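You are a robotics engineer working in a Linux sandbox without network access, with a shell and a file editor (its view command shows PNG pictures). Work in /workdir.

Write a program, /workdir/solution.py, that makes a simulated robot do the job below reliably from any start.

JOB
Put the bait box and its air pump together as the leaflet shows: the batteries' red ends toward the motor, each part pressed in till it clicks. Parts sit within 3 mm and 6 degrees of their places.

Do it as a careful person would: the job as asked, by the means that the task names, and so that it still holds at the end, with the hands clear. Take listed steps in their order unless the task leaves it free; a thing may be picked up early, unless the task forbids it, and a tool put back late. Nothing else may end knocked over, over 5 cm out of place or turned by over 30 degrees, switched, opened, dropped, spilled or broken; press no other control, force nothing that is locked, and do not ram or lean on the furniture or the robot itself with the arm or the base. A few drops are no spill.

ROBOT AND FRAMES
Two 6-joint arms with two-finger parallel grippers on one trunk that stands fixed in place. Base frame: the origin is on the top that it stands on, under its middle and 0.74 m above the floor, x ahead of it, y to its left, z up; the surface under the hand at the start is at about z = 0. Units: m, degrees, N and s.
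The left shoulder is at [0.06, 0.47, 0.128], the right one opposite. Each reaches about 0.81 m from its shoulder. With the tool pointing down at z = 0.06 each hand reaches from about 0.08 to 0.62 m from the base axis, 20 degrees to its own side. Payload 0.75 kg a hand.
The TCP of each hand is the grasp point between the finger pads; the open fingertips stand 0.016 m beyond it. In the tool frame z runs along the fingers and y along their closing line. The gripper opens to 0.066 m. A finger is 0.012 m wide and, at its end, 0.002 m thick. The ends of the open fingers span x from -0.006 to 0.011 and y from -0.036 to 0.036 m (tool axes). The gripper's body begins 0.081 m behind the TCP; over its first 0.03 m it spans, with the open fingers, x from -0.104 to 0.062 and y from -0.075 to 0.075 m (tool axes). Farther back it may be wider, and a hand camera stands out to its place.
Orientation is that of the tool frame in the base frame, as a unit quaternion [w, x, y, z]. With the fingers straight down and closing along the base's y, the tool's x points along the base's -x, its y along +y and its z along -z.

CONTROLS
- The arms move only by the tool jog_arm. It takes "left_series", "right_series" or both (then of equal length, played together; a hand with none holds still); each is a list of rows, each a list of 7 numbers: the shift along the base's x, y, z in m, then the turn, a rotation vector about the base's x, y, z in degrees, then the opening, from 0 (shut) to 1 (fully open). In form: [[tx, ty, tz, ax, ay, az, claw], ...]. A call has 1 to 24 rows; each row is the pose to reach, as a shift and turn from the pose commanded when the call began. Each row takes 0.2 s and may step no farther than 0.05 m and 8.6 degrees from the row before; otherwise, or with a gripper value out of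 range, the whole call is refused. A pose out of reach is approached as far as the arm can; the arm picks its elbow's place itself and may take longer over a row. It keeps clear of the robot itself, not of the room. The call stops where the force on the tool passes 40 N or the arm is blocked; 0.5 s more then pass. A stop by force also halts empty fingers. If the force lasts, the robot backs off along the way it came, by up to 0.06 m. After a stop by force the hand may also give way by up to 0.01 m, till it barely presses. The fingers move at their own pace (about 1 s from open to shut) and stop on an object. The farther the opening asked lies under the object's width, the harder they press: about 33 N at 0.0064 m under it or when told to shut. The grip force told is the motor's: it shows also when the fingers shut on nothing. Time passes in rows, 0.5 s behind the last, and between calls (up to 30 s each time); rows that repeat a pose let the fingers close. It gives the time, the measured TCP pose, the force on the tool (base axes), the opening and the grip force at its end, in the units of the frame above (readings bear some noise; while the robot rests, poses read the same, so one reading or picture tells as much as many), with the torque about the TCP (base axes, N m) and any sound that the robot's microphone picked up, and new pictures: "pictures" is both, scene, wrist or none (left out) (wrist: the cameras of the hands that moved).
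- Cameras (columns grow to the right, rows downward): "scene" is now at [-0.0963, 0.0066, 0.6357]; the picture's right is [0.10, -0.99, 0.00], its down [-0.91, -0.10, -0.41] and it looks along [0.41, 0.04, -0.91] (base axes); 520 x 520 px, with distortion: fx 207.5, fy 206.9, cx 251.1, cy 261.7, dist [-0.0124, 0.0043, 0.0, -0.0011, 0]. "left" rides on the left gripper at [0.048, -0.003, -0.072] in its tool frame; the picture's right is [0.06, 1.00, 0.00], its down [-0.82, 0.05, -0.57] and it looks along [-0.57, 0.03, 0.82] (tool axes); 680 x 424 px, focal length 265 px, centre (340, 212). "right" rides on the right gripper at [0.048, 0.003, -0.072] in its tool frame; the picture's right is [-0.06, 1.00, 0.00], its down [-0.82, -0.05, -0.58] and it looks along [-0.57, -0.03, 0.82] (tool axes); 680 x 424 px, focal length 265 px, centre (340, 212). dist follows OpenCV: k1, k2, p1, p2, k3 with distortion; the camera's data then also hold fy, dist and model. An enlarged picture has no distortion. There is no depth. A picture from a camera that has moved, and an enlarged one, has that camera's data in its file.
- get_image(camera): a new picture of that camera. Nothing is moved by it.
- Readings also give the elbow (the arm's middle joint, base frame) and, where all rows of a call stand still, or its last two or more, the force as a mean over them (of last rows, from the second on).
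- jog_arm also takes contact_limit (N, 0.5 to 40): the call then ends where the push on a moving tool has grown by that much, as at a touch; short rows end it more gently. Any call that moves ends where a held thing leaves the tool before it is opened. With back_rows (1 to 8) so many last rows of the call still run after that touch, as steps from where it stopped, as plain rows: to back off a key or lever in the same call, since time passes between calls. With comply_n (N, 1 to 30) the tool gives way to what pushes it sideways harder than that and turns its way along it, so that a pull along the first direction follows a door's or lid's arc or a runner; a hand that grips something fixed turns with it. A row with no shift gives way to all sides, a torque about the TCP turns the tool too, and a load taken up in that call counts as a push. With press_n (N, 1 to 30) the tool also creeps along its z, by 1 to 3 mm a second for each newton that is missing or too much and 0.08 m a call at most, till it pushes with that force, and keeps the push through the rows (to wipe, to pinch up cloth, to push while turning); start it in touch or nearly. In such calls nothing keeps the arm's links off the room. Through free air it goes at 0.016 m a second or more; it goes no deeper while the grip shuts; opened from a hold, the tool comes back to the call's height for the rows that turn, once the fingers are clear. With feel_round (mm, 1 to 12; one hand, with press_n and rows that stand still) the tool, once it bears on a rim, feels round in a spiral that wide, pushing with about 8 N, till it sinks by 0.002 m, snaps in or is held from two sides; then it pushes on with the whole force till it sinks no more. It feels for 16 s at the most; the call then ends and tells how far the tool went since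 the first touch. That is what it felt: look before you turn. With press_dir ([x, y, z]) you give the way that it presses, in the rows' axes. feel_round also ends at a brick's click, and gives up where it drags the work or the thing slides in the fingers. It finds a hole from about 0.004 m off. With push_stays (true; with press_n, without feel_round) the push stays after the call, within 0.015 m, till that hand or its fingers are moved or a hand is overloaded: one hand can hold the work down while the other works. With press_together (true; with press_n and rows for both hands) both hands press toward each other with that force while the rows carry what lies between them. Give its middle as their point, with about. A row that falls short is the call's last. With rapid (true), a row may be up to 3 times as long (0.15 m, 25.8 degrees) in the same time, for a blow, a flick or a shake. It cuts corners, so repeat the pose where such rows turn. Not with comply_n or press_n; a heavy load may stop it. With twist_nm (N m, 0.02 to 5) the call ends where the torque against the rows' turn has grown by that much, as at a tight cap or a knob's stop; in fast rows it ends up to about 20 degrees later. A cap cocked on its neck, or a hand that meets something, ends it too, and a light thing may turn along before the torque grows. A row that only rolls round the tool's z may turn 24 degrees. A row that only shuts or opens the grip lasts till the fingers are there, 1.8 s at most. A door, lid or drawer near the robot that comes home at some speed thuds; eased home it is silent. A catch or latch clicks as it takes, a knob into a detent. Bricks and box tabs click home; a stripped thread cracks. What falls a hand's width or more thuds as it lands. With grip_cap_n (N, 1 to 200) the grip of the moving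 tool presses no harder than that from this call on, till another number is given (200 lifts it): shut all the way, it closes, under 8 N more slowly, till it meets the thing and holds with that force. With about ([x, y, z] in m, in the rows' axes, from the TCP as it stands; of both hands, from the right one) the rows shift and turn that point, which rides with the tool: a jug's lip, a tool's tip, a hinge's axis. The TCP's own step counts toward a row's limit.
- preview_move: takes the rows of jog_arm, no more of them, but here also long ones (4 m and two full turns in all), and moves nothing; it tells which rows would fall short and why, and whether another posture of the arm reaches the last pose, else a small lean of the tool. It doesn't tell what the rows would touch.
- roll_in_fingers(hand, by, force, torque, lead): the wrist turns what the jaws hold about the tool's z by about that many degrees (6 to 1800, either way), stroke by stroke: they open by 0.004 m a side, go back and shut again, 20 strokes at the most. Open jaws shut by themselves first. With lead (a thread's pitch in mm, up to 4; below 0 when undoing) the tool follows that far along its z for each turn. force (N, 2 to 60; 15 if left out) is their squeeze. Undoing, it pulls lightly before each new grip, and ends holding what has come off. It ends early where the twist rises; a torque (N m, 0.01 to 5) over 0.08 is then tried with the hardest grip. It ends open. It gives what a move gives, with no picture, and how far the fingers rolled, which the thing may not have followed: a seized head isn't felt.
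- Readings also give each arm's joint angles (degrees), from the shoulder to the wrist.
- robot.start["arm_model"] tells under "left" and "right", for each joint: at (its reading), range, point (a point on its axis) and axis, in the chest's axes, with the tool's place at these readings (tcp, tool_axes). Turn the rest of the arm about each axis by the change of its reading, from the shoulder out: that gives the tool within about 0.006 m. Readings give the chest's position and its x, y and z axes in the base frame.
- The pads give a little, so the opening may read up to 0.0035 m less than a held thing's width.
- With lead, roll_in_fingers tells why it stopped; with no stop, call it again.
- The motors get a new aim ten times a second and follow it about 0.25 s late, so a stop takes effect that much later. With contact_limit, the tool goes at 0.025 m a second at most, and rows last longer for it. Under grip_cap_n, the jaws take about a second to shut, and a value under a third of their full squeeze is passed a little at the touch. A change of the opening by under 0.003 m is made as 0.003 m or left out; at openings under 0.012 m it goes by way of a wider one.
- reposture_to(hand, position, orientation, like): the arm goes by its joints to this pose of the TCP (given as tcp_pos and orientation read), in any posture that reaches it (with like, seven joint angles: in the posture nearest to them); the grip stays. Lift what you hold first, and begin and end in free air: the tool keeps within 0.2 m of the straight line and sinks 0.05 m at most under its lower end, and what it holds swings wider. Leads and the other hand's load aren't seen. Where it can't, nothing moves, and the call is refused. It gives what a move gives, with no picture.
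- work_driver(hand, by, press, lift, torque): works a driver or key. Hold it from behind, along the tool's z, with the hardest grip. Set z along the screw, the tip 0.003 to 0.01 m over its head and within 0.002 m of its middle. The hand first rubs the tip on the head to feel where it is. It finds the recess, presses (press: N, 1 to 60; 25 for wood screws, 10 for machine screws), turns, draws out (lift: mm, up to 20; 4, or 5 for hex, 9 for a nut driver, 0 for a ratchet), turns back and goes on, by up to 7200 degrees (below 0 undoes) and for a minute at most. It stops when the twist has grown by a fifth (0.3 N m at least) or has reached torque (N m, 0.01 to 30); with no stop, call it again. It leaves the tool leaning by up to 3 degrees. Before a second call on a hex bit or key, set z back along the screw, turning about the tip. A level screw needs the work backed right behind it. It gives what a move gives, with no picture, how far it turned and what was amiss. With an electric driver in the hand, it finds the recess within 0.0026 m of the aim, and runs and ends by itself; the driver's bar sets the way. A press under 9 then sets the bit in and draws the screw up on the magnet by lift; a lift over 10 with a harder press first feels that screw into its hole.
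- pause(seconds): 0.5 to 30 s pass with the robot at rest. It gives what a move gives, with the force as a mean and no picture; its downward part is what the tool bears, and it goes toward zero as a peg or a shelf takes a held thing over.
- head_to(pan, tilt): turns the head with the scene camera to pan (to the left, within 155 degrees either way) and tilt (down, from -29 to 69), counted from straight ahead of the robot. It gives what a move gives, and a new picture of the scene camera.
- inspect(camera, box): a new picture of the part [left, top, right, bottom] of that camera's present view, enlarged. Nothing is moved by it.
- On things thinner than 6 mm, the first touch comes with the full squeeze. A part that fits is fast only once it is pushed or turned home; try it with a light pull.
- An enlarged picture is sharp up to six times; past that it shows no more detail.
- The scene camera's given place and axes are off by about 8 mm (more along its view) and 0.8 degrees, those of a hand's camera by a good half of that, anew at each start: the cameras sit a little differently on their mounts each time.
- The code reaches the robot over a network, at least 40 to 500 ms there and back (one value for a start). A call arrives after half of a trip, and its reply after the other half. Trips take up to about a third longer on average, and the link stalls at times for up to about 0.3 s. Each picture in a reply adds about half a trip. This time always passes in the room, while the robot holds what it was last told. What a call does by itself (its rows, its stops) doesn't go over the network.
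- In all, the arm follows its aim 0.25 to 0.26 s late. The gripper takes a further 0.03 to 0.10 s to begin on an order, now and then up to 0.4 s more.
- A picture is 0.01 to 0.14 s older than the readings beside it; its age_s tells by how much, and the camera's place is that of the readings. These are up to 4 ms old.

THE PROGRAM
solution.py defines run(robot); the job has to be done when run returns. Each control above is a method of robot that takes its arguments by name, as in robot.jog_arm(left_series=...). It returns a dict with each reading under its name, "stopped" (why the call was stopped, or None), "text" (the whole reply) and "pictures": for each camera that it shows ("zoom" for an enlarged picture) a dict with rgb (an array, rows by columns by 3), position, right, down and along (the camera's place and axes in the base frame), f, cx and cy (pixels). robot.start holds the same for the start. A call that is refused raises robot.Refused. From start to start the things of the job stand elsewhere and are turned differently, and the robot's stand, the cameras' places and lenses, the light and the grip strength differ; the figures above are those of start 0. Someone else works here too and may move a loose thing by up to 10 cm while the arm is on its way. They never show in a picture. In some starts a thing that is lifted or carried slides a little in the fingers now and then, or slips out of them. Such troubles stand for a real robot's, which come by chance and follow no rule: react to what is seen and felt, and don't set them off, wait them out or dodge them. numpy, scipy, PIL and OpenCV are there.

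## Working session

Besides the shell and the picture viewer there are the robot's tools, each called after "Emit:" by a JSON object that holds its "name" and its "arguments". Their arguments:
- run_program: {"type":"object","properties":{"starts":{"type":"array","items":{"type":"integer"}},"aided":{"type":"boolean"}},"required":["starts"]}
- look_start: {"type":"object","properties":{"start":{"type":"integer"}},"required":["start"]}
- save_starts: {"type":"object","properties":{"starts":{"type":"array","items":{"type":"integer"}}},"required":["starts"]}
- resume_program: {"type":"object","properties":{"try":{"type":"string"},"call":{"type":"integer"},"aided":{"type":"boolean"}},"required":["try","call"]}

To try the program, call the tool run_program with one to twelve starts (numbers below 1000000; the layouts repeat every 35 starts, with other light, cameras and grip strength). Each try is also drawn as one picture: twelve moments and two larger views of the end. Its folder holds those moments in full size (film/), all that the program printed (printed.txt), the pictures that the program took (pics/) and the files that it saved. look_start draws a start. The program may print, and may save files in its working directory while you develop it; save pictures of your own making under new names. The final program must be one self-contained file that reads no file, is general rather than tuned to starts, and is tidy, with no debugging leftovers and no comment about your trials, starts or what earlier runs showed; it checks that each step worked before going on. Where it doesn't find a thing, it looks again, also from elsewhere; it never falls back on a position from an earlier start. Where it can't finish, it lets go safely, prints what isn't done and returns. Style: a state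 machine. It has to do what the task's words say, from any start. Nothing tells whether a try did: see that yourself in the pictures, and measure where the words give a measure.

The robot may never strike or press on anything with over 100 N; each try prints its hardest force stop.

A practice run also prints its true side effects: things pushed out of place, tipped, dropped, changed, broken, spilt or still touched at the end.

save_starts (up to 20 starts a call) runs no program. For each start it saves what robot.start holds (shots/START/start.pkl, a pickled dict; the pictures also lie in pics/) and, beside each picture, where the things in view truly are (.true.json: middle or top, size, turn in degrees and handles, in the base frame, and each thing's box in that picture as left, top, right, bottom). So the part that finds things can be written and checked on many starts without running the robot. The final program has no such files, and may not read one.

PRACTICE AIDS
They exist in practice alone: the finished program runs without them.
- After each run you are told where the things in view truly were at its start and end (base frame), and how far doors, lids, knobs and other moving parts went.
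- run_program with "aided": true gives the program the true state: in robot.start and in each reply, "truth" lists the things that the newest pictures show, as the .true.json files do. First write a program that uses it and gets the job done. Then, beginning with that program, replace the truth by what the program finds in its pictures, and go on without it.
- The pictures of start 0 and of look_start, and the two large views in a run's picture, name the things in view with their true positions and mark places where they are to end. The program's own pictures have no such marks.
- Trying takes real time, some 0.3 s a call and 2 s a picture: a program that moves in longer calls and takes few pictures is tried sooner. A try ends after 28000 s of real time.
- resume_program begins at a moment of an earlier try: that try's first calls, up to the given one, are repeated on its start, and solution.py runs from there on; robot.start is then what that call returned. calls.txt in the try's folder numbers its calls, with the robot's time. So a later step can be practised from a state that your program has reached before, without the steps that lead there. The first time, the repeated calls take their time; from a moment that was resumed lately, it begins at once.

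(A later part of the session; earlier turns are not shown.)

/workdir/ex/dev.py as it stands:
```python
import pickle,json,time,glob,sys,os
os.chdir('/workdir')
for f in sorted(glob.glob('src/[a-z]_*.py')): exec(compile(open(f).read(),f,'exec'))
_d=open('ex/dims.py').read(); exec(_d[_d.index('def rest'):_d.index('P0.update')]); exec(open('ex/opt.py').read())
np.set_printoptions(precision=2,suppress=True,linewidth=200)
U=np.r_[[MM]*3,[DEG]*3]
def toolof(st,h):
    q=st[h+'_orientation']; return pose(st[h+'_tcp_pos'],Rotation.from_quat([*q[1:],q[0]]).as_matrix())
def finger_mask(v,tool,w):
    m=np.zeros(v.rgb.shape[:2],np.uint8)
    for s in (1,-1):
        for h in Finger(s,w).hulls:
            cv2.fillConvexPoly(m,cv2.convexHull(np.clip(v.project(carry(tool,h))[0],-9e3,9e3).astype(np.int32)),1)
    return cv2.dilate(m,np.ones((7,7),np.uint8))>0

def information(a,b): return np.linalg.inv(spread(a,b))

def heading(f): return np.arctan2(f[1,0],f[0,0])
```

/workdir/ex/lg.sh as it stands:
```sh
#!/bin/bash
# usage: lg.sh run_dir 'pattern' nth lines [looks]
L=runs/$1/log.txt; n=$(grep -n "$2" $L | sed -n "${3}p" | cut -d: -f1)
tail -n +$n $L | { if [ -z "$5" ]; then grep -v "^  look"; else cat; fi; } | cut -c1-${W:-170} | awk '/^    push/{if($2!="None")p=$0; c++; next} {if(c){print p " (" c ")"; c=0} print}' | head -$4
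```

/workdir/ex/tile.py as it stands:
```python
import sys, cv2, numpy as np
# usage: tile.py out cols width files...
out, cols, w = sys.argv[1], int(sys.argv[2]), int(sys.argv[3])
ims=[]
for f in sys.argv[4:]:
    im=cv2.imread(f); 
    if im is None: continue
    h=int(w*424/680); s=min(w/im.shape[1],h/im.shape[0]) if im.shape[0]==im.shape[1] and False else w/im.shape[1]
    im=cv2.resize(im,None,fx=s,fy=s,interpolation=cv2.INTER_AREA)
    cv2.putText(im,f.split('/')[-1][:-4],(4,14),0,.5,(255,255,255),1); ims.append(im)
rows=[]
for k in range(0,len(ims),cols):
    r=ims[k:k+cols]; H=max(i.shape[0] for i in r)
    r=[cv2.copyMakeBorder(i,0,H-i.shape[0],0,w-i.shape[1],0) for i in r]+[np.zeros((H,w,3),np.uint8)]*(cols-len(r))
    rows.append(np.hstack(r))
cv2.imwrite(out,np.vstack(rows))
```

Emit:
{"name": "run_program", "arguments": {"starts": [82,83,84,85,86,87,88,89,90,91,92,93], "aided": true}}

```text
start 82: the program ran to its end; ended at 648 s after 602 calls; force stops 0; side effects: none; picture: runs/024_start82/film.png
truly, at the start (base frame, m): bait box middle [0.222, 0.022, 0.043], turned -7.0 degrees; bait box lid middle [0.176, 0.257, 0.019], turned 66.0 degrees; air pump middle [0.22, -0.244, 0.02], turned 85.0 degrees; battery middle [0.39, -0.122, 0.013], turned 171.0 degrees; battery middle [0.251, -0.107, 0.013], turned 32.0 degrees; battery cover middle [0.411, 0.128, 0.017], turned -152.0 degrees; air pipe middle [0.449, -0.294, 0.077], turned -71.0 degrees; hatch plug middle [0.43, -0.041, 0.015], turned 75.0 degrees; parts stand middle [0.399, -0.258, 0.025], turned -71.0 degrees; bait box leaflet middle [0.649, 0.04, 0.133], turned -90.0 degrees
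truly, at the end (base frame, m): bait box middle [0.197, 0.024, 0.043], turned 16.0 degrees; bait box lid middle [0.197, 0.024, 0.097], turned -164.0 degrees; air pump middle [0.207, -0.012, 0.12], turned -164.0 degrees; battery cover middle [0.228, -0.007, 0.119], turned 16.0 degrees; air pipe middle [0.139, 0.003, 0.094], turned -164.0 degrees; hatch plug middle [0.24, 0.063, 0.1], turned 91.0 degrees; parts stand middle [0.4, -0.258, 0.025], turned -70.0 degrees
All parts are clicked in.
| box(l0) set_down | lid(l1) | pump(r17) press | battery(r0) | battery(r14) set_down refit+ | battery(r2) | cover(l0) | pipe(r1) catch73 | plug(r2) finish calls 602

start 83: the program ran to its end; ended at 596 s after 503 calls; force stops 0; side effects: none; picture: runs/024_start83/film.png
truly, at the start (base frame, m): bait box middle [0.193, 0.001, 0.043], turned 0.0 degrees; bait box lid middle [0.254, 0.228, 0.019], turned 74.0 degrees; air pump middle [0.152, -0.161, 0.02], turned -21.0 degrees; battery middle [0.257, -0.288, 0.013], turned -48.0 degrees; battery middle [0.338, 0.029, 0.013], turned 175.0 degrees; battery cover middle [0.445, -0.017, 0.017], turned 141.0 degrees; air pipe middle [0.455, -0.206, 0.077], turned -79.0 degrees; hatch plug middle [0.425, 0.12, 0.015], turned 111.0 degrees; bait box leaflet middle [0.649, 0.04, 0.133], turned -90.0 degrees; parts stand middle [0.411, -0.163, 0.025], turned -79.0 degrees
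truly, at the end (base frame, m): bait box middle [0.19, 0.001, 0.043], turned 0.0 degrees; bait box lid middle [0.19, 0.001, 0.097], turned -180.0 degrees; air pump middle [0.19, -0.037, 0.12], turned -179.0 degrees; battery cover middle [0.212, -0.037, 0.119], turned -179.0 degrees; air pipe middle [0.129, -0.005, 0.094], turned -179.0 degrees; hatch plug middle [0.242, 0.027, 0.1], turned 142.0 degrees; parts stand middle [0.412, -0.163, 0.025], turned -79.0 degrees
All parts are clicked in.
| lid(l1) | pump(r25) set_down | pump(r17) | battery(r1) refit-x2 | battery(r0) | cover(l7) refit- | pipe(r0) | plug(l40) finish calls 503

start 84: the program ran to its end; ended at 808 s after 605 calls; force stops 0; side effects: none; picture: runs/024_start84/film.png
truly, at the start (base frame, m): bait box middle [0.197, 0.097, 0.043], turned 160.0 degrees; bait box lid middle [0.269, 0.343, 0.019], turned -12.0 degrees; air pump middle [0.32, -0.35, 0.02], turned 47.0 degrees; battery middle [0.415, -0.225, 0.013], turned 65.0 degrees; battery middle [0.406, 0.025, 0.013], turned -89.0 degrees; battery cover middle [0.504, 0.32, 0.017], turned 173.0 degrees; air pipe middle [0.323, -0.172, 0.077], turned -64.0 degrees; hatch plug middle [0.409, 0.143, 0.015], turned 74.0 degrees; parts stand middle [0.27, -0.143, 0.025], turned -64.0 degrees; bait box leaflet middle [0.655, 0.02, 0.133], turned -89.0 degrees
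truly, at the end (base frame, m): bait box middle [0.195, 0.096, 0.043], turned 160.0 degrees; bait box lid middle [0.195, 0.096, 0.097], turned -20.0 degrees; air pump middle [0.208, 0.132, 0.12], turned -20.0 degrees; battery cover middle [0.187, 0.14, 0.119], turned -20.0 degrees; air pipe middle [0.254, 0.08, 0.094], turned -20.0 degrees; hatch plug middle [0.137, 0.09, 0.1], turned 142.0 degrees; parts stand middle [0.27, -0.144, 0.025], turned -63.0 degrees
All parts are clicked in.
| lid(l0) | pump(r25) set_down | pump(l21) press | battery(l5) | battery(r5) set_down refit-x2 search | battery(l0) !the left arm stopped in row 5 (left hand): the held thing left the too! recover search | battery(l1) | cover(l1) catch17 | pipe(r11) | plug(l20) finish calls 605

start 85: the program ran to its end; ended at 611 s after 590 calls; force stops 0; side effects: none; picture: runs/024_start85/film.png
truly, at the start (base frame, m): bait box middle [0.296, 0.001, 0.043], turned -90.0 degrees; bait box lid middle [0.306, 0.269, 0.019], turned -167.0 degrees; air pump middle [0.111, -0.232, 0.02], turned -93.0 degrees; battery middle [0.556, -0.247, 0.013], turned 127.0 degrees; battery middle [0.123, -0.046, 0.013], turned -150.0 degrees; battery cover middle [0.417, 0.472, 0.017], turned 140.0 degrees; air pipe middle [0.353, -0.244, 0.077], turned -76.0 degrees; hatch plug middle [0.485, -0.123, 0.015], turned 35.0 degrees; parts stand middle [0.307, -0.204, 0.025], turned -76.0 degrees
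truly, at the end (base frame, m): bait box middle [0.293, -0.003, 0.043], turned -90.0 degrees; bait box lid middle [0.293, -0.003, 0.097], turned -90.0 degrees; air pump middle [0.331, -0.002, 0.12], turned -90.0 degrees; battery cover middle [0.331, 0.02, 0.119], turned -90.0 degrees; air pipe middle [0.298, -0.064, 0.094], turned -90.0 degrees; hatch plug middle [0.267, 0.049, 0.1], turned 70.0 degrees; parts stand middle [0.307, -0.204, 0.025], turned -76.0 degrees
All parts are clicked in.
| lid(l2) refit-x2 !the lid has moved! recover search refit-x2 | lid(l2) | pump(r15) !the right arm would fall short! recover | pump(r24) set_down | pump(r18) set_down | pump(r3) press | battery(r2) | battery(r7) | cover(l5) | pipe(r3) | plug(r44) finish calls 590

start 86: the program ran to its end; ended at 703 s after 729 calls; force stops 0; side effects: none; picture: runs/024_start86/film.png
truly, at the start (base frame, m): bait box middle [0.396, -0.079, 0.043], turned 74.0 degrees; bait box lid middle [0.263, 0.214, 0.019], turned 3.0 degrees; air pump middle [0.064, -0.159, 0.02], turned -9.0 degrees; battery middle [0.57, -0.304, 0.013], turned 175.0 degrees; battery middle [0.262, -0.215, 0.013], turned -82.0 degrees; battery cover middle [0.53, 0.297, 0.017], turned 73.0 degrees; air pipe middle [0.377, -0.379, 0.077], turned -108.0 degrees; hatch plug middle [0.187, -0.02, 0.015], turned 141.0 degrees; parts stand middle [0.359, -0.32, 0.025], turned -108.0 degrees
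truly, at the end (base frame, m): bait box middle [0.391, -0.087, 0.043], turned 74.0 degrees; bait box lid middle [0.391, -0.087, 0.097], turned -106.0 degrees; air pump middle [0.428, -0.098, 0.12], turned -106.0 degrees; battery cover middle [0.434, -0.077, 0.119], turned -106.0 degrees; air pipe middle [0.379, -0.147, 0.094], turned -106.0 degrees; hatch plug middle [0.38, -0.03, 0.1], turned 125.0 degrees; parts stand middle [0.36, -0.322, 0.025], turned -106.0 degrees
All parts are clicked in.
| lid(l1) set_down | lid(r3) | pump(r24) set_down | pump(r18) set_down | pump(r0) press | battery(r2) | battery(r7) | cover(l0) set_down | cover(r3) | pipe(r1) catch56 catch63 | plug(r54) finish calls 729

start 87: the program ran to its end; ended at 785 s after 619 calls; force stops 0; side effects: none; picture: runs/024_start87/film.png
truly, at the start (base frame, m): bait box middle [0.178, -0.01, 0.043], turned 94.0 degrees; bait box lid middle [0.201, 0.293, 0.019], turned 76.0 degrees; air pump middle [0.415, -0.12, 0.02], turned 126.0 degrees; battery middle [0.065, -0.207, 0.013], turned 161.0 degrees; battery middle [0.322, -0.371, 0.013], turned 47.0 degrees; battery cover middle [0.379, 0.093, 0.017], turned 21.0 degrees; air pipe middle [0.307, -0.287, 0.077], turned -104.0 degrees; hatch plug middle [0.356, 0.267, 0.015], turned 167.0 degrees; parts stand middle [0.285, -0.23, 0.025], turned -104.0 degrees
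truly, at the end (base frame, m): bait box middle [0.18, -0.011, 0.043], turned 94.0 degrees; bait box lid middle [0.18, -0.011, 0.097], turned -86.0 degrees; air pump middle [0.218, -0.008, 0.12], turned -86.0 degrees; battery cover middle [0.216, 0.014, 0.119], turned -85.0 degrees; air pipe middle [0.189, -0.072, 0.094], turned -85.0 degrees; hatch plug middle [0.151, 0.039, 0.1], turned -129.0 degrees; parts stand middle [0.287, -0.231, 0.025], turned -103.0 degrees
All parts are clicked in.
| lid(l0) | pump(r25) set_down search | pump(r15) | battery(r1)x2 refit- set_down refit- refit+ search | battery(r3) | cover(l4) catch19 | pipe(r1) refit-x3 catch8 | plug(l10) finish calls 619

start 88: the program ran to its end; ended at 696 s after 648 calls; force stops 0; side effects: none; picture: runs/024_start88/film.png
truly, at the start (base frame, m): bait box middle [0.321, 0.013, 0.043], turned -99.0 degrees; bait box lid middle [0.3, 0.276, 0.019], turned 88.0 degrees; air pump middle [0.116, -0.253, 0.02], turned 92.0 degrees; battery middle [0.466, -0.027, 0.013], turned 132.0 degrees; battery middle [0.157, 0.023, 0.013], turned -42.0 degrees; battery cover middle [0.465, 0.319, 0.017], turned 117.0 degrees; air pipe middle [0.451, -0.277, 0.077], turned -104.0 degrees; hatch plug middle [0.457, 0.203, 0.015], turned 148.0 degrees; parts stand middle [0.429, -0.22, 0.025], turned -104.0 degrees; bait box leaflet middle [0.63, -0.007, 0.133], turned -87.0 degrees
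truly, at the end (base frame, m): bait box middle [0.293, -0.021, 0.043], turned -90.0 degrees; bait box lid middle [0.293, -0.021, 0.097], turned -90.0 degrees; air pump middle [0.331, -0.021, 0.12], turned -90.0 degrees; battery cover middle [0.331, 0.001, 0.119], turned -90.0 degrees; air pipe middle [0.297, -0.082, 0.094], turned -90.0 degrees; hatch plug middle [0.267, 0.031, 0.1], turned -91.0 degrees; parts stand middle [0.428, -0.222, 0.025], turned -103.0 degrees
All parts are clicked in.
| box(r4) set_down | lid(l2) refit-x3 !the lid has moved! recover search refit-x2 | lid(l6) | pump(r21) set_down | pump(r0) press | battery(l5) | battery(r18) set_down refit+ | battery(r2) | cover(l5) | pipe(r2) | plug(l40) finish calls 648

start 89: the program ran to its end; ended at 500 s after 509 calls; force stops 0; side effects: none; picture: runs/024_start89/film.png
truly, at the start (base frame, m): bait box middle [0.356, 0.068, 0.043], turned -9.0 degrees; bait box lid middle [0.084, 0.188, 0.019], turned -39.0 degrees; air pump middle [0.083, -0.264, 0.02], turned 41.0 degrees; battery middle [0.36, -0.361, 0.013], turned 165.0 degrees; battery middle [0.217, -0.241, 0.013], turned -155.0 degrees; battery cover middle [0.293, 0.431, 0.017], turned -122.0 degrees; air pipe middle [0.415, -0.223, 0.077], turned -62.0 degrees; hatch plug middle [0.421, 0.241, 0.015], turned -50.0 degrees; parts stand middle [0.36, -0.195, 0.025], turned -62.0 degrees; bait box leaflet middle [0.588, 0.053, 0.133], turned -90.0 degrees
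truly, at the end (base frame, m): bait box middle [0.225, -0.025, 0.043], turned 60.0 degrees; bait box lid middle [0.225, -0.025, 0.097], turned -120.0 degrees; air pump middle [0.258, -0.044, 0.12], turned -120.0 degrees; battery cover middle [0.269, -0.024, 0.119], turned -120.0 degrees; air pipe middle [0.198, -0.08, 0.094], turned -120.0 degrees; hatch plug middle [0.228, 0.033, 0.1], turned 70.0 degrees; parts stand middle [0.361, -0.195, 0.025], turned -61.0 degrees
All parts are clicked in.
| box(l1) set_down refit- | lid(l2) | pump(r19) | battery(r1) catch17 | battery(r3) | cover(l2) | pipe(r1) | plug(l10) finish calls 509

start 90: the program ran to its end; ended at 788 s after 598 calls; force stops 0; side effects: none; picture: runs/024_start90/film.png
truly, at the start (base frame, m): bait box middle [0.249, 0.003, 0.043], turned -178.0 degrees; bait box lid middle [0.069, 0.232, 0.019], turned 104.0 degrees; air pump middle [0.217, -0.326, 0.02], turned -1.0 degrees; battery middle [0.084, -0.012, 0.013], turned -112.0 degrees; battery middle [0.252, -0.434, 0.013], turned -156.0 degrees; battery cover middle [0.278, 0.163, 0.017], turned 68.0 degrees; air pipe middle [0.366, -0.257, 0.077], turned -117.0 degrees; hatch plug middle [0.426, 0.073, 0.015], turned -157.0 degrees; parts stand middle [0.357, -0.196, 0.025], turned -117.0 degrees
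truly, at the end (base frame, m): bait box middle [0.248, -0.002, 0.043], turned -178.0 degrees; bait box lid middle [0.248, -0.002, 0.097], turned 2.0 degrees; air pump middle [0.247, 0.036, 0.12], turned 2.0 degrees; battery cover middle [0.225, 0.035, 0.119], turned -178.0 degrees; air pipe middle [0.309, 0.005, 0.094], turned 3.0 degrees; hatch plug middle [0.197, -0.031, 0.1], turned -155.0 degrees; parts stand middle [0.357, -0.197, 0.025], turned -116.0 degrees
All parts are clicked in.
| lid(l4) | pump(r24) set_down | pump(l21) press | battery(r5) | battery(l15) !the left arm would fall short! recover | battery(r15) set_down refit+ | battery(r5) | cover(l0) catch19 | pipe(r6) | plug(l4) finish calls 598

start 91: the program ran to its end; ended at 798 s after 643 calls; force stops 0; side effects: none; picture: runs/024_start91/film.png
truly, at the start (base frame, m): bait box middle [0.324, -0.001, 0.043], turned -12.0 degrees; bait box lid middle [0.219, 0.27, 0.019], turned -88.0 degrees; air pump middle [0.129, -0.159, 0.02], turned 74.0 degrees; battery middle [0.131, -0.299, 0.013], turned 170.0 degrees; battery middle [0.332, -0.388, 0.013], turned -75.0 degrees; battery cover middle [0.43, 0.327, 0.017], turned -125.0 degrees; air pipe middle [0.479, -0.221, 0.077], turned -58.0 degrees; hatch plug middle [0.49, 0.138, 0.015], turned -107.0 degrees; parts stand middle [0.423, -0.197, 0.025], turned -58.0 degrees
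truly, at the end (base frame, m): bait box middle [0.32, 0.0, 0.043], turned -12.0 degrees; bait box lid middle [0.32, 0.0, 0.097], turned -12.0 degrees; air pump middle [0.328, 0.037, 0.12], turned -12.0 degrees; battery cover middle [0.307, 0.041, 0.119], turned -12.0 degrees; air pipe middle [0.381, -0.009, 0.094], turned -12.0 degrees; hatch plug middle [0.264, -0.015, 0.1], turned 151.0 degrees; parts stand middle [0.425, -0.197, 0.025], turned -57.0 degrees
All parts are clicked in.
| lid(l5) | pump(r25) set_down | pump(l21) press | battery(r0) !the right arm stopped in row 5 (right hand): the held thing left the t! recover search | battery(r1) !the right arm stopped in row 5 (right hand): the held thing left the t! recover search | battery(r2) set_down | battery(l1) refit- | battery(r5) set_down | battery(l5) | cover(l3) | pipe(r7) | plug(l35) finish calls 643

start 92: the program ran to its end; ended at 923 s after 695 calls; force stops 0; side effects: none; picture: runs/024_start92/film.png
truly, at the start (base frame, m): bait box middle [0.247, 0.1, 0.043], turned 169.0 degrees; bait box lid middle [0.25, 0.326, 0.019], turned -61.0 degrees; air pump middle [0.125, -0.159, 0.02], turned 84.0 degrees; battery middle [0.23, -0.082, 0.013], turned 145.0 degrees; battery middle [0.313, -0.036, 0.013], turned 17.0 degrees; battery cover middle [0.449, 0.355, 0.017], turned -132.0 degrees; air pipe middle [0.399, -0.306, 0.077], turned -116.0 degrees; hatch plug middle [0.413, 0.12, 0.015], turned 23.0 degrees; parts stand middle [0.389, -0.246, 0.025], turned -116.0 degrees; bait box leaflet middle [0.584, 0.007, 0.133], turned -90.0 degrees
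truly, at the end (base frame, m): bait box middle [0.244, 0.098, 0.043], turned 170.0 degrees; bait box lid middle [0.244, 0.098, 0.097], turned 170.0 degrees; air pump middle [0.238, 0.06, 0.12], turned 170.0 degrees; battery cover middle [0.26, 0.057, 0.119], turned -10.0 degrees; air pipe middle [0.183, 0.104, 0.094], turned 170.0 degrees; hatch plug middle [0.3, 0.115, 0.1], turned -105.0 degrees; parts stand middle [0.39, -0.246, 0.025], turned -115.0 degrees
All parts are clicked in.
search | lid(l1) | pump(r18) press | battery(l2) | battery(r16) set_down refit+ | battery(l1) refit- | cover(l1) | pipe(r8) refit-x2 search refit-x28 | pipe(r16) refit-x3 set_down refit-x3 search | pipe(l19) | pipe(l1) | plug(l31) finish calls 695

start 93: the program ran to its end; ended at 626 s after 512 calls; force stops 0; side effects: none; picture: runs/024_start93/film.png
truly, at the start (base frame, m): bait box middle [0.235, -0.065, 0.043], turned 165.0 degrees; bait box lid middle [0.177, 0.214, 0.019], turned 120.0 degrees; air pump middle [0.106, -0.214, 0.02], turned -180.0 degrees; battery middle [0.331, -0.257, 0.017], turned 104.0 degrees; battery middle [0.449, -0.175, 0.013], turned -75.0 degrees; battery cover middle [0.378, 0.255, 0.017], turned -131.0 degrees; air pipe middle [0.423, -0.391, 0.077], turned -83.0 degrees; hatch plug middle [0.364, 0.109, 0.015], turned 66.0 degrees; parts stand middle [0.382, -0.345, 0.025], turned -83.0 degrees
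truly, at the end (base frame, m): bait box middle [0.232, -0.062, 0.043], turned 164.0 degrees; bait box lid middle [0.232, -0.062, 0.097], turned -16.0 degrees; air pump middle [0.242, -0.026, 0.12], turned -16.0 degrees; battery cover middle [0.221, -0.02, 0.119], turned -16.0 degrees; air pipe middle [0.292, -0.075, 0.094], turned -16.0 degrees; hatch plug middle [0.174, -0.073, 0.1], turned -40.0 degrees; parts stand middle [0.382, -0.346, 0.025], turned -83.0 degrees
All parts are clicked in.
| lid(l9) | pump(l21) press | battery(r1) refit+ | battery(r1) | cover(l2) | pipe(r3) | plug(l35) finish calls 512
```

```bash
cd /workdir && W=210 ex/lg.sh 024_start92 'TAKE pipe' 1 120 1 | grep -v "refit pipe False\|look [0-9]* [a-z]*: $" | head -90
```

```text
== TAKE pipe right call 395 t 489 
  hold 8 from [ 447 -320    8]/[-3 -1 66] to [193 139  24]/[ -1   0 170] seat
  look 111 right: NO-pipe 0.00/0 d0.5,0.0 x0
  look 112 scene: NO-pipe 0.19/17 d3.2,0.6 x4
== CHOOSE pipe right call 400 t 498 
== SEARCH pipe right call 400 t 498 
  locate pipe False 4.3s
  locate pipe False 0.1s
  look 119 scene: box 0.97/284 d1.8,0.0 x0; lid 0.99/740 d2.3,0.0 x0; pump 0.97/136 d0.2,0.0 x0; cove 0.95/300 d0.1,0.2 x0; plug 1.00/92 d0.8,0.0 x0
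  look 120 scene: box 1.00/160 d1.9,0.0 x0; lid 0.99/500 d1.5,0.0 x0; pump 1.00/88 d0.2,0.0 x0; cove 0.79/44 d0.4,0.1 x0; plug 0.94/68 d0.7,0.0 x0
  locate pipe False 1.2s
  locate pipe False 1.6s
  locate pipe False 0.2s
  locate pipe False 0.2s
  locate pipe False 4.4s
  locate pipe False 4.9s
  look 134 left: box 0.94/188 d1.4,0.1 x0; lid 0.99/532 d2.9,0.3 x3; cove 0.95/140 d0.5,0.1 x0; plug 1.00/244 d0.9,0.1 x3
  locate pipe False 0.2s
  locate pipe False 0.1s
  look 139 left: box 0.98/168 d1.1,0.1 x0; lid 0.93/548 d1.5,0.1 x1; pump 0.92/48 d0.3,0.0 x0; cove 0.91/348 d2.2,0.2 x2; plug 1.00/176 d0.9,0.1 x1
  locate pipe False 0.2s
  locate pipe False 0.3s
  look 144 left: box 0.95/84 d1.6,0.1 x1; lid 0.97/296 d2.1,0.2 x4; cove 1.00/112 d0.4,0.1 x0; plug 0.98/168 d1.1,0.1 x1
  locate pipe False 0.1s
  locate pipe False 0.1s
  look 149 left: box 0.82/260 d0.4,0.1 x0; lid 0.96/200 d1.6,0.3 x2; cove 1.00/136 d0.7,0.2 x1; plug 0.98/232 d0.6,0.1 x0
  locate pipe False 3.9s
  locate pipe False 0.1s
  look 154 left: box 1.00/72 d0.9,0.1 x0; lid 0.91/584 d1.1,0.3 x4; pump 0.84/152 d0.7,0.1 x1; cove 1.00/108 d0.8,0.0 x0; plug 0.97/120 d0.4,0.0 x0
  locate pipe False 0.9s
  locate pipe False 0.2s
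  look 159 left: lid 0.93/340 d1.1,0.3 x2; pump 0.90/76 d0.4,0.0 x0; cove 0.95/361 d0.4,0.4 x0; plug 1.00/44 d0.2,0.0 x0
  locate pipe False 3.3s
  locate pipe False 2.6s
  look 164 left: box 0.86/124 d1.3,0.1 x0; plug 0.94/188 d1.2,0.1 x0
  locate pipe False 1.8s
  locate pipe False 4.3s
  look 169 right: box 1.00/104 d1.0,0.1 x0; lid 1.00/164 d0.7,0.0 x0; plug 0.90/228 d0.7,0.1 x0
  locate pipe False 4.7s
  locate pipe False 5.8s
  look 174 right: box 0.94/200 d1.6,0.2 x0; lid 1.00/608 d0.9,0.1 x2; pump 0.96/104 d0.4,0.0 x0; cove 0.99/332 d1.9,0.2 x2; plug 0.90/112 d0.4,0.0 x0
  locate pipe False 0.7s
```

```bash
cd /workdir && grep -n "TRUTH\|^== \|pipe [0-9]" runs/024_start92/log.txt | awk -F: '$1<460' | sed -E 's/TRUTH.*(air pipe[^;]*).*/TRUTH \1/; s/(look [0-9]+ [a-z]+:).*((NO-)?pipe [0-9.\/]+).*/\1 \2/' | cut -c1-100 | tail -70; python3 ex/tile.py v/t1.jpg 2 680 runs/024_start92/o111.jpg runs/024_start92/o112.jpg && echo ok
```

```text
1:== SURVEY   call 0 t 0 
37:  TRUTH air pipe [ 399 -306   77] y-116 t3
38:== SEARCH   call 26 t 51 
40:  look 18 right: pipe 0.67/140
41:  TRUTH air pipe [ 399 -306   77] y-116 t3
42:== CHOOSE   call 27 t 51 
43:== TAKE lid left call 27 t 51 
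53:== CARRY lid left call 42 t 78 
57:== INSERT lid left call 47 t 87 
72:== INSERT lid left call 60 t 98 
73:== PUSH lid left call 60 t 98 
82:== CHECK lid left call 70 t 112 
86:  TRUTH air pipe [ 399 -306   77] y-116 t3
87:== CHOOSE lid left call 72 t 112 
88:== TAKE pump right call 72 t 112 
98:== CARRY pump right call 87 t 134 
102:== INSERT pump right call 92 t 142 
121:== INSERT pump right call 118 t 167 
122:== PUSH pump right call 118 t 167 
150:== CHECK pump right call 147 t 197 
154:  TRUTH air pipe [ 399 -306   77] y-116 t3
155:== PRESS pump right call 149 t 197 
174:== CHECK pump right call 175 t 228 
178:  TRUTH air pipe [ 399 -306   77] y-116 t3
179:== CHOOSE pump right call 177 t 228 
180:== TAKE battery left call 177 t 228 
190:== CARRY battery left call 194 t 257 
194:== INSERT battery left call 198 t 262 
209:== INSERT battery left call 211 t 275 
210:== PUSH battery left call 211 t 275 
221:== CHECK battery left call 223 t 289 
225:  TRUTH air pipe [ 399 -306   77] y-116 t3
226:== CHOOSE battery left call 225 t 289 
227:== TAKE battery right call 225 t 289 
237:== CARRY battery right call 244 t 318 
238:== SET_DOWN battery right call 247 t 329 
254:  TRUTH air pipe [ 399 -306   77] y-116 t3
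255:== CHOOSE battery right call 263 t 344 
256:== TAKE battery left call 263 t 344 
266:== CARRY battery left call 286 t 375 
270:== INSERT battery left call 290 t 380 
288:== INSERT battery left call 308 t 398 
289:== PUSH battery left call 308 t 398 
301:== CHECK battery left call 321 t 414 
305:  TRUTH air pipe [ 399 -306   77] y-116 t3
306:== CHOOSE battery left call 323 t 414 
307:== TAKE cover left call 323 t 414 
317:== CARRY cover left call 338 t 432 
321:== INSERT cover left call 343 t 439 
336:== INSERT cover left call 360 t 455 
352:== INSERT cover left call 375 t 469 
353:== PUSH cover left call 375 t 469 
370:== CHECK cover left call 393 t 489 
374:  TRUTH air pipe [ 399 -306   77] y-116 t3
375:== CHOOSE cover left call 395 t 489 
376:== TAKE pipe right call 395 t 489 
378:  look 111 right: pipe 0.00/0
379:  look 112 scene: pipe 0.19/17
384:== CHOOSE pipe right call 400 t 498 
385:== SEARCH pipe right call 400 t 498 
ok
```

```bash
cd /workdir && sed -n 1,41p runs/024_start92/log.txt | cut -c1-230; python3 ex/tile.py v/t1.jpg 3 560 runs/024_start92/o018.jpg runs/024_start92/o111.jpg runs/024_start92/o112.jpg runs/024_start92/o003.jpg runs/024_start92/o015.jpg runs/024_start92/o016.jpg && echo ok
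```

```text
== SURVEY   call 0 t 0 
  look 1 scene: 
  look 2 scene: 
  look 3 scene: 
  locate box [253  99   0]/[  0   0 -12] 2.7s
  look 4 scene: box 0.99/660 d3.9,0.8 x1
  locate lid [257 325   0]/[  0   0 -61] 1.7s
  look 5 scene: lid 0.99/876 d5.3,0.1 x0
  locate lid [257 325   0]/[  0   0 -61] 5.2s
  look 6 scene: 
  locate pump [ 104 -157   20]/[72 65 65] 7.5s
  look 7 scene: pump 0.94/712 d2.0,0.1 x0
  locate cover False 0.4s
  locate plug [420 119   0]/[0 0 0] 0.5s
  look 8 scene: plug 1.00/108 d0.6,0.0 x0
  locate battery [236 -83  13]/[  0   0 145] 1.2s
  look 9 scene: batt 0.88/172 d0.6,0.0 x0
  locate battery [320 -38  13]/[ 0  0 16] 1.2s
  look 10 scene: batt 0.81/152 d0.1,0.1 x0
  locate pipe False 9.9s
  locate cover [456 354   0]/[ 0  0 48] 2.0s
  look 11 scene: cove 1.00/384 d1.7,0.1 x0
  locate pipe False 0.7s
  locate pipe False 15.5s
  look 12 left: fing 1.00/173 d6.2,0.2 x3; box 0.93/436 d5.4,2.1 x1; lid 1.00/560 d2.6,0.4 x2; cove 1.00/268 d0.6,0.1 x0; plug 1.00/244 d1.5,0.1 x1
  locate pipe False 0.7s
  look 13 left: fing 0.96/167 d0.1,0.1 x0; box 0.95/568 d2.1,0.4 x1; lid 1.00/120 d0.6,0.0 x0; pump 0.85/460 d3.7,0.4 x4; plug 1.00/176 d1.5,0.1 x0; batt 0.71/140 d0.3,0.1 x0; batt 0.93/52 d0.1,0.1 x0
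  locate pipe False 2.9s
  look 14 left: fing 1.00/162 d0.1,0.0 x0; box 0.94/272 d1.4,0.5 x2; lid 1.00/176 d1.4,0.2 x1; cove 0.96/320 d1.3,0.2 x1; plug 1.00/172 d1.4,0.1 x1
  locate pipe False 0.4s
  look 15 right: fing 0.93/167 d4.3,0.2 x1; AGAIN; pump 0.83/512 d1.1,0.1 x0; cove 1.00/372 d9.6,0.9 x4; plug 0.98/256 d0.6,0.2 x0; batt 0.90/176 d0.5,0.4 x0; box 0.98/252 d1.7,0.1 x1
  locate pipe False 11.3s
  look 16 right: fing 1.00/180 d0.2,0.1 x0; box 0.98/652 d2.2,0.2 x1; lid 0.85/476 d9.3,0.9 x20; pump 0.84/564 d1.2,0.1 x1; cove 1.00/348 d1.5,0.1 x6; plug 0.97/120 d0.4,0.0 x0; batt 0.98/196 d1.0,0.2 x5; batt 0.80/156 d0.7,0.3 x2
  locate pipe False 1.7s
  look 17 right: NO-fing 0.79/137 d0.1,0.0 x0; box 0.88/140 d1.7,0.2 x0; plug 0.91/196 d1.3,0.1 x0; batt 0.92/188 d0.3,0.6 x0
  locate pipe False 10.0s
  TRUTH bait box [247 100  43] y169 t0; bait box lid [250 326  19] y-61 t0; air pump [ 125 -159   20] y84 t90; battery [230 -82  13] y145 t0; battery [313 -36  13] y17 t0; battery cover [449 355  17] y-132 t0; air pipe [ 399 -306 
== SEARCH   call 26 t 51 
  locate pipe [ 446 -321    8]/[-3 -1 66] 7.4s
  look 18 right: pipe 0.67/140 d2.2,1.4 x0
  TRUTH bait box [247 100  43] y169 t0; bait box lid [250 326  19] y-61 t0; air pump [ 125 -159   20] y84 t90; battery [230 -82  13] y145 t0; battery [313 -36  13] y17 t0; battery cover [449 355  17] y-132 t0; air pipe [ 399 -306 
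ok
```

View /workdir/v/t1.jpg

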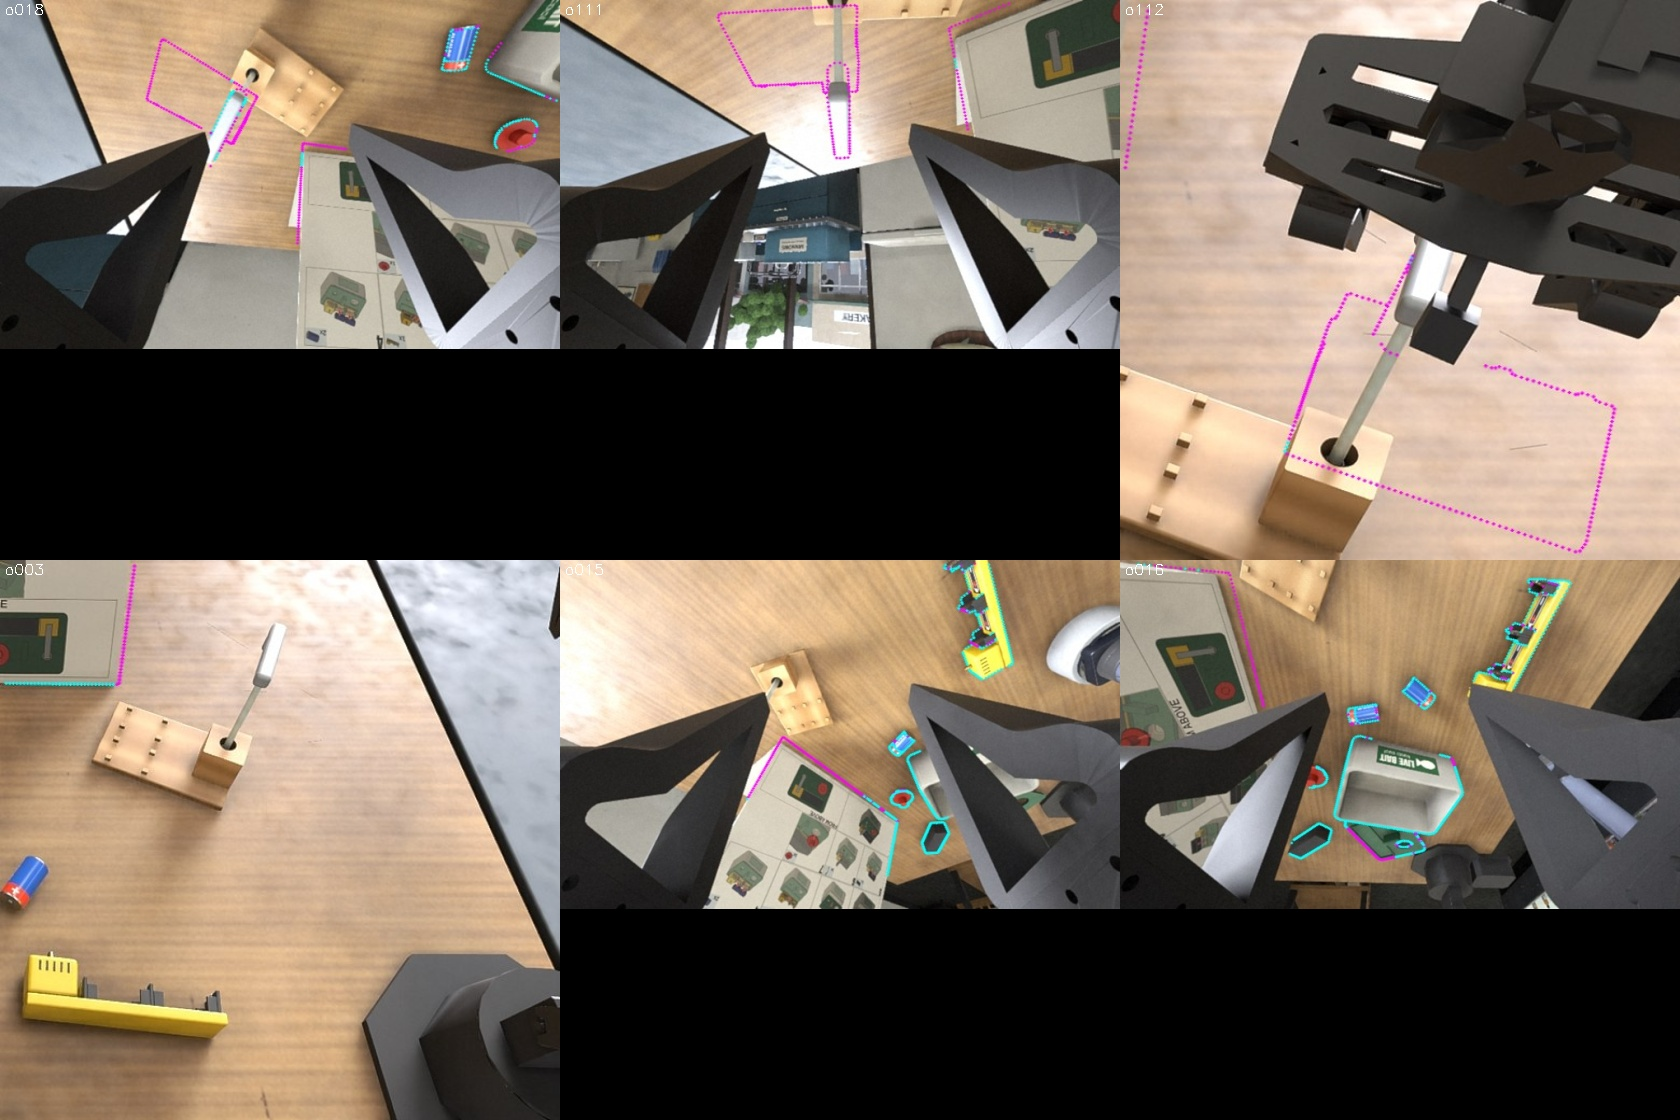

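```bash
cd /workdir && awk 'NR>=385' runs/024_start92/log.txt | grep -v "refit pipe False\|look [0-9]* [a-z]*: $\|locate pipe False\|^    push" | sed -E 's/TRUTH.*(air pipe[^;]*).*/TRUTH \1/; s/(look [0-9]+ [a-z]+:).*[ ;]((NO-)?pipe [0-9.\/]+ [^;]*).*/\1 \2/' | grep -v "look.*\(box\|lid\|cove\)" | cut -c1-150 | head -90
```

```text
== SEARCH pipe right call 400 t 498 
  locate pipe [ 374 -287    9]/[  -2    3 -115] 3.7s
  look 185 right: pipe 0.99/264 d1.3,0.3 x0
  TRUTH air pipe [ 399 -306   77] y-116 t3
== CHOOSE pipe right call 439 t 605 
== TAKE pipe right call 439 t 605 
  hold 16 from [ 374 -287    9]/[  -2    3 -115] to [ 260 -234    8]/[-47 -81 -47] table
  look 186 scene: NO-pipe 0.24/89 d0.9,0.7 x1
  look 187 right: pipe 0.97/348 d1.4,0.5 x0
  look 189 scene: NO-pipe 0.16/56 d1.4,0.4 x2
  look 190 right: pipe 0.94/328 d0.7,0.3 x0
  settle 1 [-4.2 -8.6 10.8 -0.1  0.   0.6] -> [ 0.7 -0.2  0.3 -0.3 -0.2 -0.1]
  settle 3 [ -4.5 -13.2  14.5  -0.3  -0.2  -0.1] -> [ 0.  -0.6 -1.  -0.2  0.1 -0.2]
  look 192 scene: NO-pipe 0.24/101 d5.2,2.1 x1
  look 193 right: pipe 0.79/161 d1.6,0.3 x0
== CARRY pipe right call 456 t 636 
== SET_DOWN pipe right call 459 t 644 
  look 195 right: NO-pipe 0.52/96 d7.1,1.9 x10
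  look 199 right: NO-pipe 0.56/268 d4.1,0.2 x1
  TRUTH air pipe [ 250 -165    8] y119 t90
== CHOOSE pipe right call 515 t 696 
== SEARCH pipe right call 515 t 696 
  TRUTH air pipe [ 250 -165    8] y119 t90
== CHOOSE pipe right call 535 t 727 
== TAKE pipe left call 535 t 727 
  hold 19 from [ 264 -239    8]/[-46 -81 -46] to [193 139  23]/[ -1   0 170] seat
  look 217 left: pipe 0.93/316 d1.1,1.0 x2
  look 218 scene: pipe 0.88/197 d1.4,0.3 x1
  look 219 left: pipe 0.88/271 d0.6,0.6 x1
  look 220 scene: pipe 0.86/162 d1.3,0.1 x0
  settle 2 [-4.1  6.6 14.3 -0.4  0.8  0.1] -> [ 1.  -0.7  0.6 -0.1 -0.1  0. ]
  settle 2 [-4.7  9.2 17.  -0.1 -0.1  0. ] -> [-0.6 -0.  -0.  -0.  -0.1  0.2]
  look 221 left: pipe 0.93/166 d2.0,1.0 x0
  look 222 scene: pipe 0.85/139 d1.3,0.4 x0
== CARRY pipe left call 552 t 756 
  look 223 scene: pipe 1.00/144 d2.4,1.9 x4
  misfit [ -2.5   2.1 110.3] [-1.4 -2.3 -1.1] in hand [ 2.   0.7  0.6  0.7 -0.3  3.3] w 0.0051
== INSERT pipe left call 558 t 768 
  settle 2 [ 1.1 -1.6 29.1  1.8  2.1 -1.1] -> [ 0.3  0.7 -1.   0.2 -0.2  0.3]
  look 225 scene: pipe 0.94/155 d0.9,0.2 x1
  look 226 left: pipe 0.67/36 d2.7,1.2 x1
  misfit [-1.7 -1.5 81.4] [-0.1 -0.8  0.2] in hand [2.4 0.8 0.8 0.7 0.8 3.4] w 0.0051
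  settle 2 [0.5 1.1 6.7 0.2 0.8 0.2] -> [-0.2 -0.2 -0.4  0.1  0.  -0.2]
  look 227 scene: pipe 0.90/176 d2.5,1.2 x0
  look 228 left: pipe 0.87/69 d3.2,1.2 x1
  misfit [ 0.2 -1.4 58.1] [0.2 0.2 0. ] in hand [1.9 0.7 0.5 0.5 0.9 3.8] w 0.0051
== INSERT pipe left call 576 t 785 
  settle 2 [-0.4  1.1 33.9 -0.3 -0.1  0. ] -> [-0.5  0.3 -0.9  0.1  0.2  0.3]
  look 229 scene: pipe 0.92/173 d0.7,0.3 x0
  look 230 left: pipe 0.93/66 d0.9,0.2 x0
  misfit [ 0.2 -0.  23.4] [-0.1  0.   0.3] in hand [1.3 0.7 0.5 0.5 0.5 3.9] w 0.0051
  settle 1 [-0.6  0.1  7.5  0.1 -0.1  0.3] -> [-0.3 -0.3  0.3 -0.  -0.1 -0.2]
  look 231 scene: pipe 0.93/173 d2.0,0.9 x0
  look 232 left: pipe 1.00/49 d1.6,0.5 x0
  misfit [-0.2  0.4  4.7] [-0.2  0.2  0.1] in hand [1.  0.7 0.  0.6 0.2 4.1] w 0.0051
== INSERT pipe left call 590 t 799 
== PUSH pipe left call 590 t 799 
  look 233 scene: pipe 0.93/173 d1.0,0.5 x0
  look 234 left: pipe 1.00/40 d1.9,0.6 x0
  misfit [-0.1 -0.3  1.8] [ 0.3 -0.4 -0.2] in hand [ 0.5  0.6 -0.8  0.5  0.3  4.3] w 0.0051
== CHECK pipe left call 598 t 809 
  look 235 scene: pipe 0.99/270 d4.0,0.5 x1
  look 236 left: pipe 0.74/98 d2.5,0.3 x2
  checked False False [-0.  -2.5  1.3] [ 6.2  0.  -0.4]
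  TRUTH air pipe [184  99  93] y169 t7
== CHOOSE pipe left call 600 t 809 
== TAKE pipe left call 600 t 809 
  hold 1 from [192 126  19]/[  0   9 170] to [194 139  23]/[ -1   0 170] seat
  look 237 scene: pipe 1.00/184 d3.4,0.1 x1
  look 238 left: pipe 0.91/160 d1.6,0.3 x1
  look 239 left: pipe 0.97/148 d0.7,0.3 x1
  look 240 scene: pipe 1.00/93 d0.1,0.1 x0
  settle 1 [-0.2  2.4 14.7  0.4 -0.3  0.2] -> [-0.7  0.7 -1.2 -0.1  0.2  0.2]
  settle 1 [-0.5  2.8 18.7 -0.1  0.2  0.2] -> [ 0.6 -0.1  0.3 -0.2 -0.2  0. ]
== INSERT pipe left call 613 t 830 
  settle 2 [ 1.   2.5  3.7 -6.2  0.8 -0.2] -> [ 0.1  0.1 -0.3  0.3  0.1 -0.2]
  look 241 left: pipe 1.00/85 d2.7,0.9 x0
  misfit [-0.2 -0.9 22.9] [-1.2  0.2 -0.6] in hand [ 0.2 -0.4 -1.4  0.4 -0.2  0. ] w 0.0129
  settle 1 [ 0.1  0.9  6.8  1.1 -0.4 -0.5] -> [ 0.  -0.3 -0.2 -0.   0.   0.4]
  look 243 left: pipe 1.00/85 d0.9,0.4 x0
  misfit [-0.  -0.9  3.6] [ 0.1  0.6 -0.3] in hand [ 0.2 -0.1 -1.5  0.3 -0.6  0.1] w 0.0129
== INSERT pipe left call 627 t 841 
== PUSH pipe left call 627 t 841 
  call 637 t852 {} stopped: None {'heard': 'snap'} F [0.8, -0.6, 25.6] w 0.0129
== CHECK pipe left call 641 t 858 
  look 245 left: pipe 0.93/164 d1.9,0.9 x1
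  look 246 scene: pipe 0.97/153 d0.8,0.4 x0
  checked True True [ 0.1 -0.1 -0.1] [-0.5  0.8 -0. ]
  TRUTH air pipe [184 103  94] y170 t0
== CHOOSE pipe left call 643 t 858 
```

```bash
cd /workdir && ls ex | tr '\n' ' '; ls shots | tr '\n' ' '; cat ex/rev.py; for r in runs/02[0-4]_start*; do echo $r $(sed -n '1,/^== CHOOSE/p' $r/log.txt | grep "locate pipe" | awk '{print ($3=="False")?"-":"+"}' | tr -d '\n') $(sed -n '1,/^== CHOOSE/p' $r/log.txt | grep -A1 "locate pipe \[" | grep -o "[a-z]*: .*pipe [0-9./]*" | sed -E 's/: .*pipe//'); done
```

```text
base.py cols.py dev.py dims.py drop.py drop2.py e1.py e10.py e11.py e12.py e13.py e2.py e3.py e4.py e5.py e6.py e7.py e8.py e9.py ends.py hook.py lg.sh old_kin.py opt.py plan3.py plan4.py plan_test.py plan_test2.py r1.py rev.py snap.py stall.py sub.py t1.py t10.py t11.py t12.py t13.py t14.py t15.py t16.py t17.py t18.py t19.py t2.py t20.py t21.py t22.py t3.py t30.py t31.py t32.py t33.py t4.py t40.py t41.py t42.py t43.py t44.py t45.py t46.py t47.py t48.py t49.py t5.py t50.py t51.py t52.py t53.py t54.py t6.py t7.py t8.py t9.py tile.py 0 1 10 11 12 13 14 15 16 17 18 19 2 20 21 22 23 24 3 4 5 6 7 8 9 # helpers to replay stored looks
exec(open('/workdir/ex/dev.py').read())
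def unpack(r): r=dict(r); r['pictures']={k:{**p,'rgb':cv2.imdecode(p['rgb'],-1)} for k,p in r['pictures'].items()}; return r
class Cam:
    colour_cast=0
    def __init__(s,f): s.frame=f
def stored(path):
    o=pickle.load(open(path,'rb')); dec=lambda a: cv2.imdecode(a,-1) if a.ndim<=2 and a.shape[-1]!=680 and a.shape[-1]!=520 else a
    v=View(dict(rgb=dec(o['rgb']),f=o['focal'],cx=o['centre'][0]+.5,cy=o['centre'][1]+.5),Cam(o['frame'])); v.masked=dec(o['masked'])
    B=[Body(n,SHAPES[n],f) for n,f in o['things']]
    return v,B,o
def overlay(view, bodies, others=(),k=1):
    im = cv2.resize(view.rgb,None,fx=k,fy=k,interpolation=cv2.INTER_CUBIC)
    for b in bodies:
        e = visible_edges(view, [b], [o for o in [*bodies, *others] if o is not b])
        if len(e.points) == 0: continue
        pix, out, sc = e.projected(); off, s = e.candidates(5)
        ok = ((np.abs(off) < 2.2 * np.hypot(.5, .2 * MM * sc)[:, None]) & (s > .15)).any(1)
        for p, g in zip(pix, ok): cv2.circle(im, tuple(np.rint(((p+.5)*k-.5) * 8).astype(int)), 10, (0, 255, 255) if g else (255, 0, 255), -1, cv2.LINE_AA, 3)
    return im
runs/020_start35 --+ scene 0.98/348
runs/020_start37 + scene 0.97/348
runs/020_start39 --+ scene 0.98/344
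runs/020_start41 + scene 0.98/328
runs/020_start42 + scene 1.00/348
runs/020_start44 ++ scene 0.98/335
runs/020_start46 --+ scene 0.98/360
runs/020_start48 + scene 0.98/352
runs/021_start35 --+ scene 0.98/348
runs/021_start37 + scene 0.97/344
runs/021_start39 --+ scene 0.98/348
runs/021_start41 + scene 0.98/332
runs/021_start42 + scene 1.00/348
runs/021_start44 ++ scene 0.98/339
runs/021_start46 --+ scene 0.99/360
runs/021_start48 + scene 0.97/348
runs/022_start36 --+ scene 0.98/356
runs/022_start38 + scene 0.96/356
runs/022_start39 --+ scene 0.94/336
runs/022_start40 --+ scene 1.00/360
runs/022_start43 --+ scene 0.71/252
runs/022_start45 ---+ left 0.89/272
runs/022_start47 --+ scene 0.89/332
runs/022_start48 + scene 0.98/352
runs/023_start70 --+ scene 0.97/344
runs/023_start71 --+ scene 0.99/360
runs/023_start72 + scene 0.94/324
runs/023_start73 + scene 0.96/356
runs/023_start74 --+ scene 0.89/316
runs/023_start75 --+ scene 1.00/360
runs/023_start76 + scene 0.95/332
runs/023_start77 + scene 1.00/344
runs/023_start78 --+ scene 1.00/356
runs/023_start79 --+ scene 0.91/328
runs/023_start80 ---+ left 0.95/288
runs/023_start81 --+ scene 0.97/352
runs/024_start82 --+ scene 0.95/352
runs/024_start83 + scene 0.99/356
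runs/024_start84 + scene 0.95/352
runs/024_start85 + scene 0.98/324
runs/024_start86 --+ scene 0.98/352
runs/024_start87 ------+ right 0.96/320
runs/024_start88 ++ scene 0.99/357
runs/024_start89 + scene 0.98/360
runs/024_start90 ++ scene 0.91/343
runs/024_start91 --+ scene 0.96/220
runs/024_start92 ---------+ right 0.67/140
runs/024_start93 --+ scene 0.96/356
```

```bash
cd /workdir && python3 ex/tile.py v/t1.jpg 3 520 runs/022_start43/o003.jpg runs/022_start45/o003.jpg runs/023_start80/o003.jpg runs/024_start87/o003.jpg runs/024_start91/o003.jpg runs/024_start92/o003.jpg && echo ok; cat ex/dev.py
```

```text
ok
import pickle,json,time,glob,sys,os
os.chdir('/workdir')
for f in sorted(glob.glob('src/[a-z]_*.py')): exec(compile(open(f).read(),f,'exec'))
_d=open('ex/dims.py').read(); exec(_d[_d.index('def rest'):_d.index('P0.update')]); exec(open('ex/opt.py').read())
np.set_printoptions(precision=2,suppress=True,linewidth=200)
U=np.r_[[MM]*3,[DEG]*3]
def toolof(st,h):
    q=st[h+'_orientation']; return pose(st[h+'_tcp_pos'],Rotation.from_quat([*q[1:],q[0]]).as_matrix())
def finger_mask(v,tool,w):
    m=np.zeros(v.rgb.shape[:2],np.uint8)
    for s in (1,-1):
        for h in Finger(s,w).hulls:
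            cv2.fillConvexPoly(m,cv2.convexHull(np.clip(v.project(carry(tool,h))[0],-9e3,9e3).astype(np.int32)),1)
    return cv2.dilate(m,np.ones((7,7),np.uint8))>0

def information(a,b): return np.linalg.inv(spread(a,b))

def heading(f): return np.arctan2(f[1,0],f[0,0])
```

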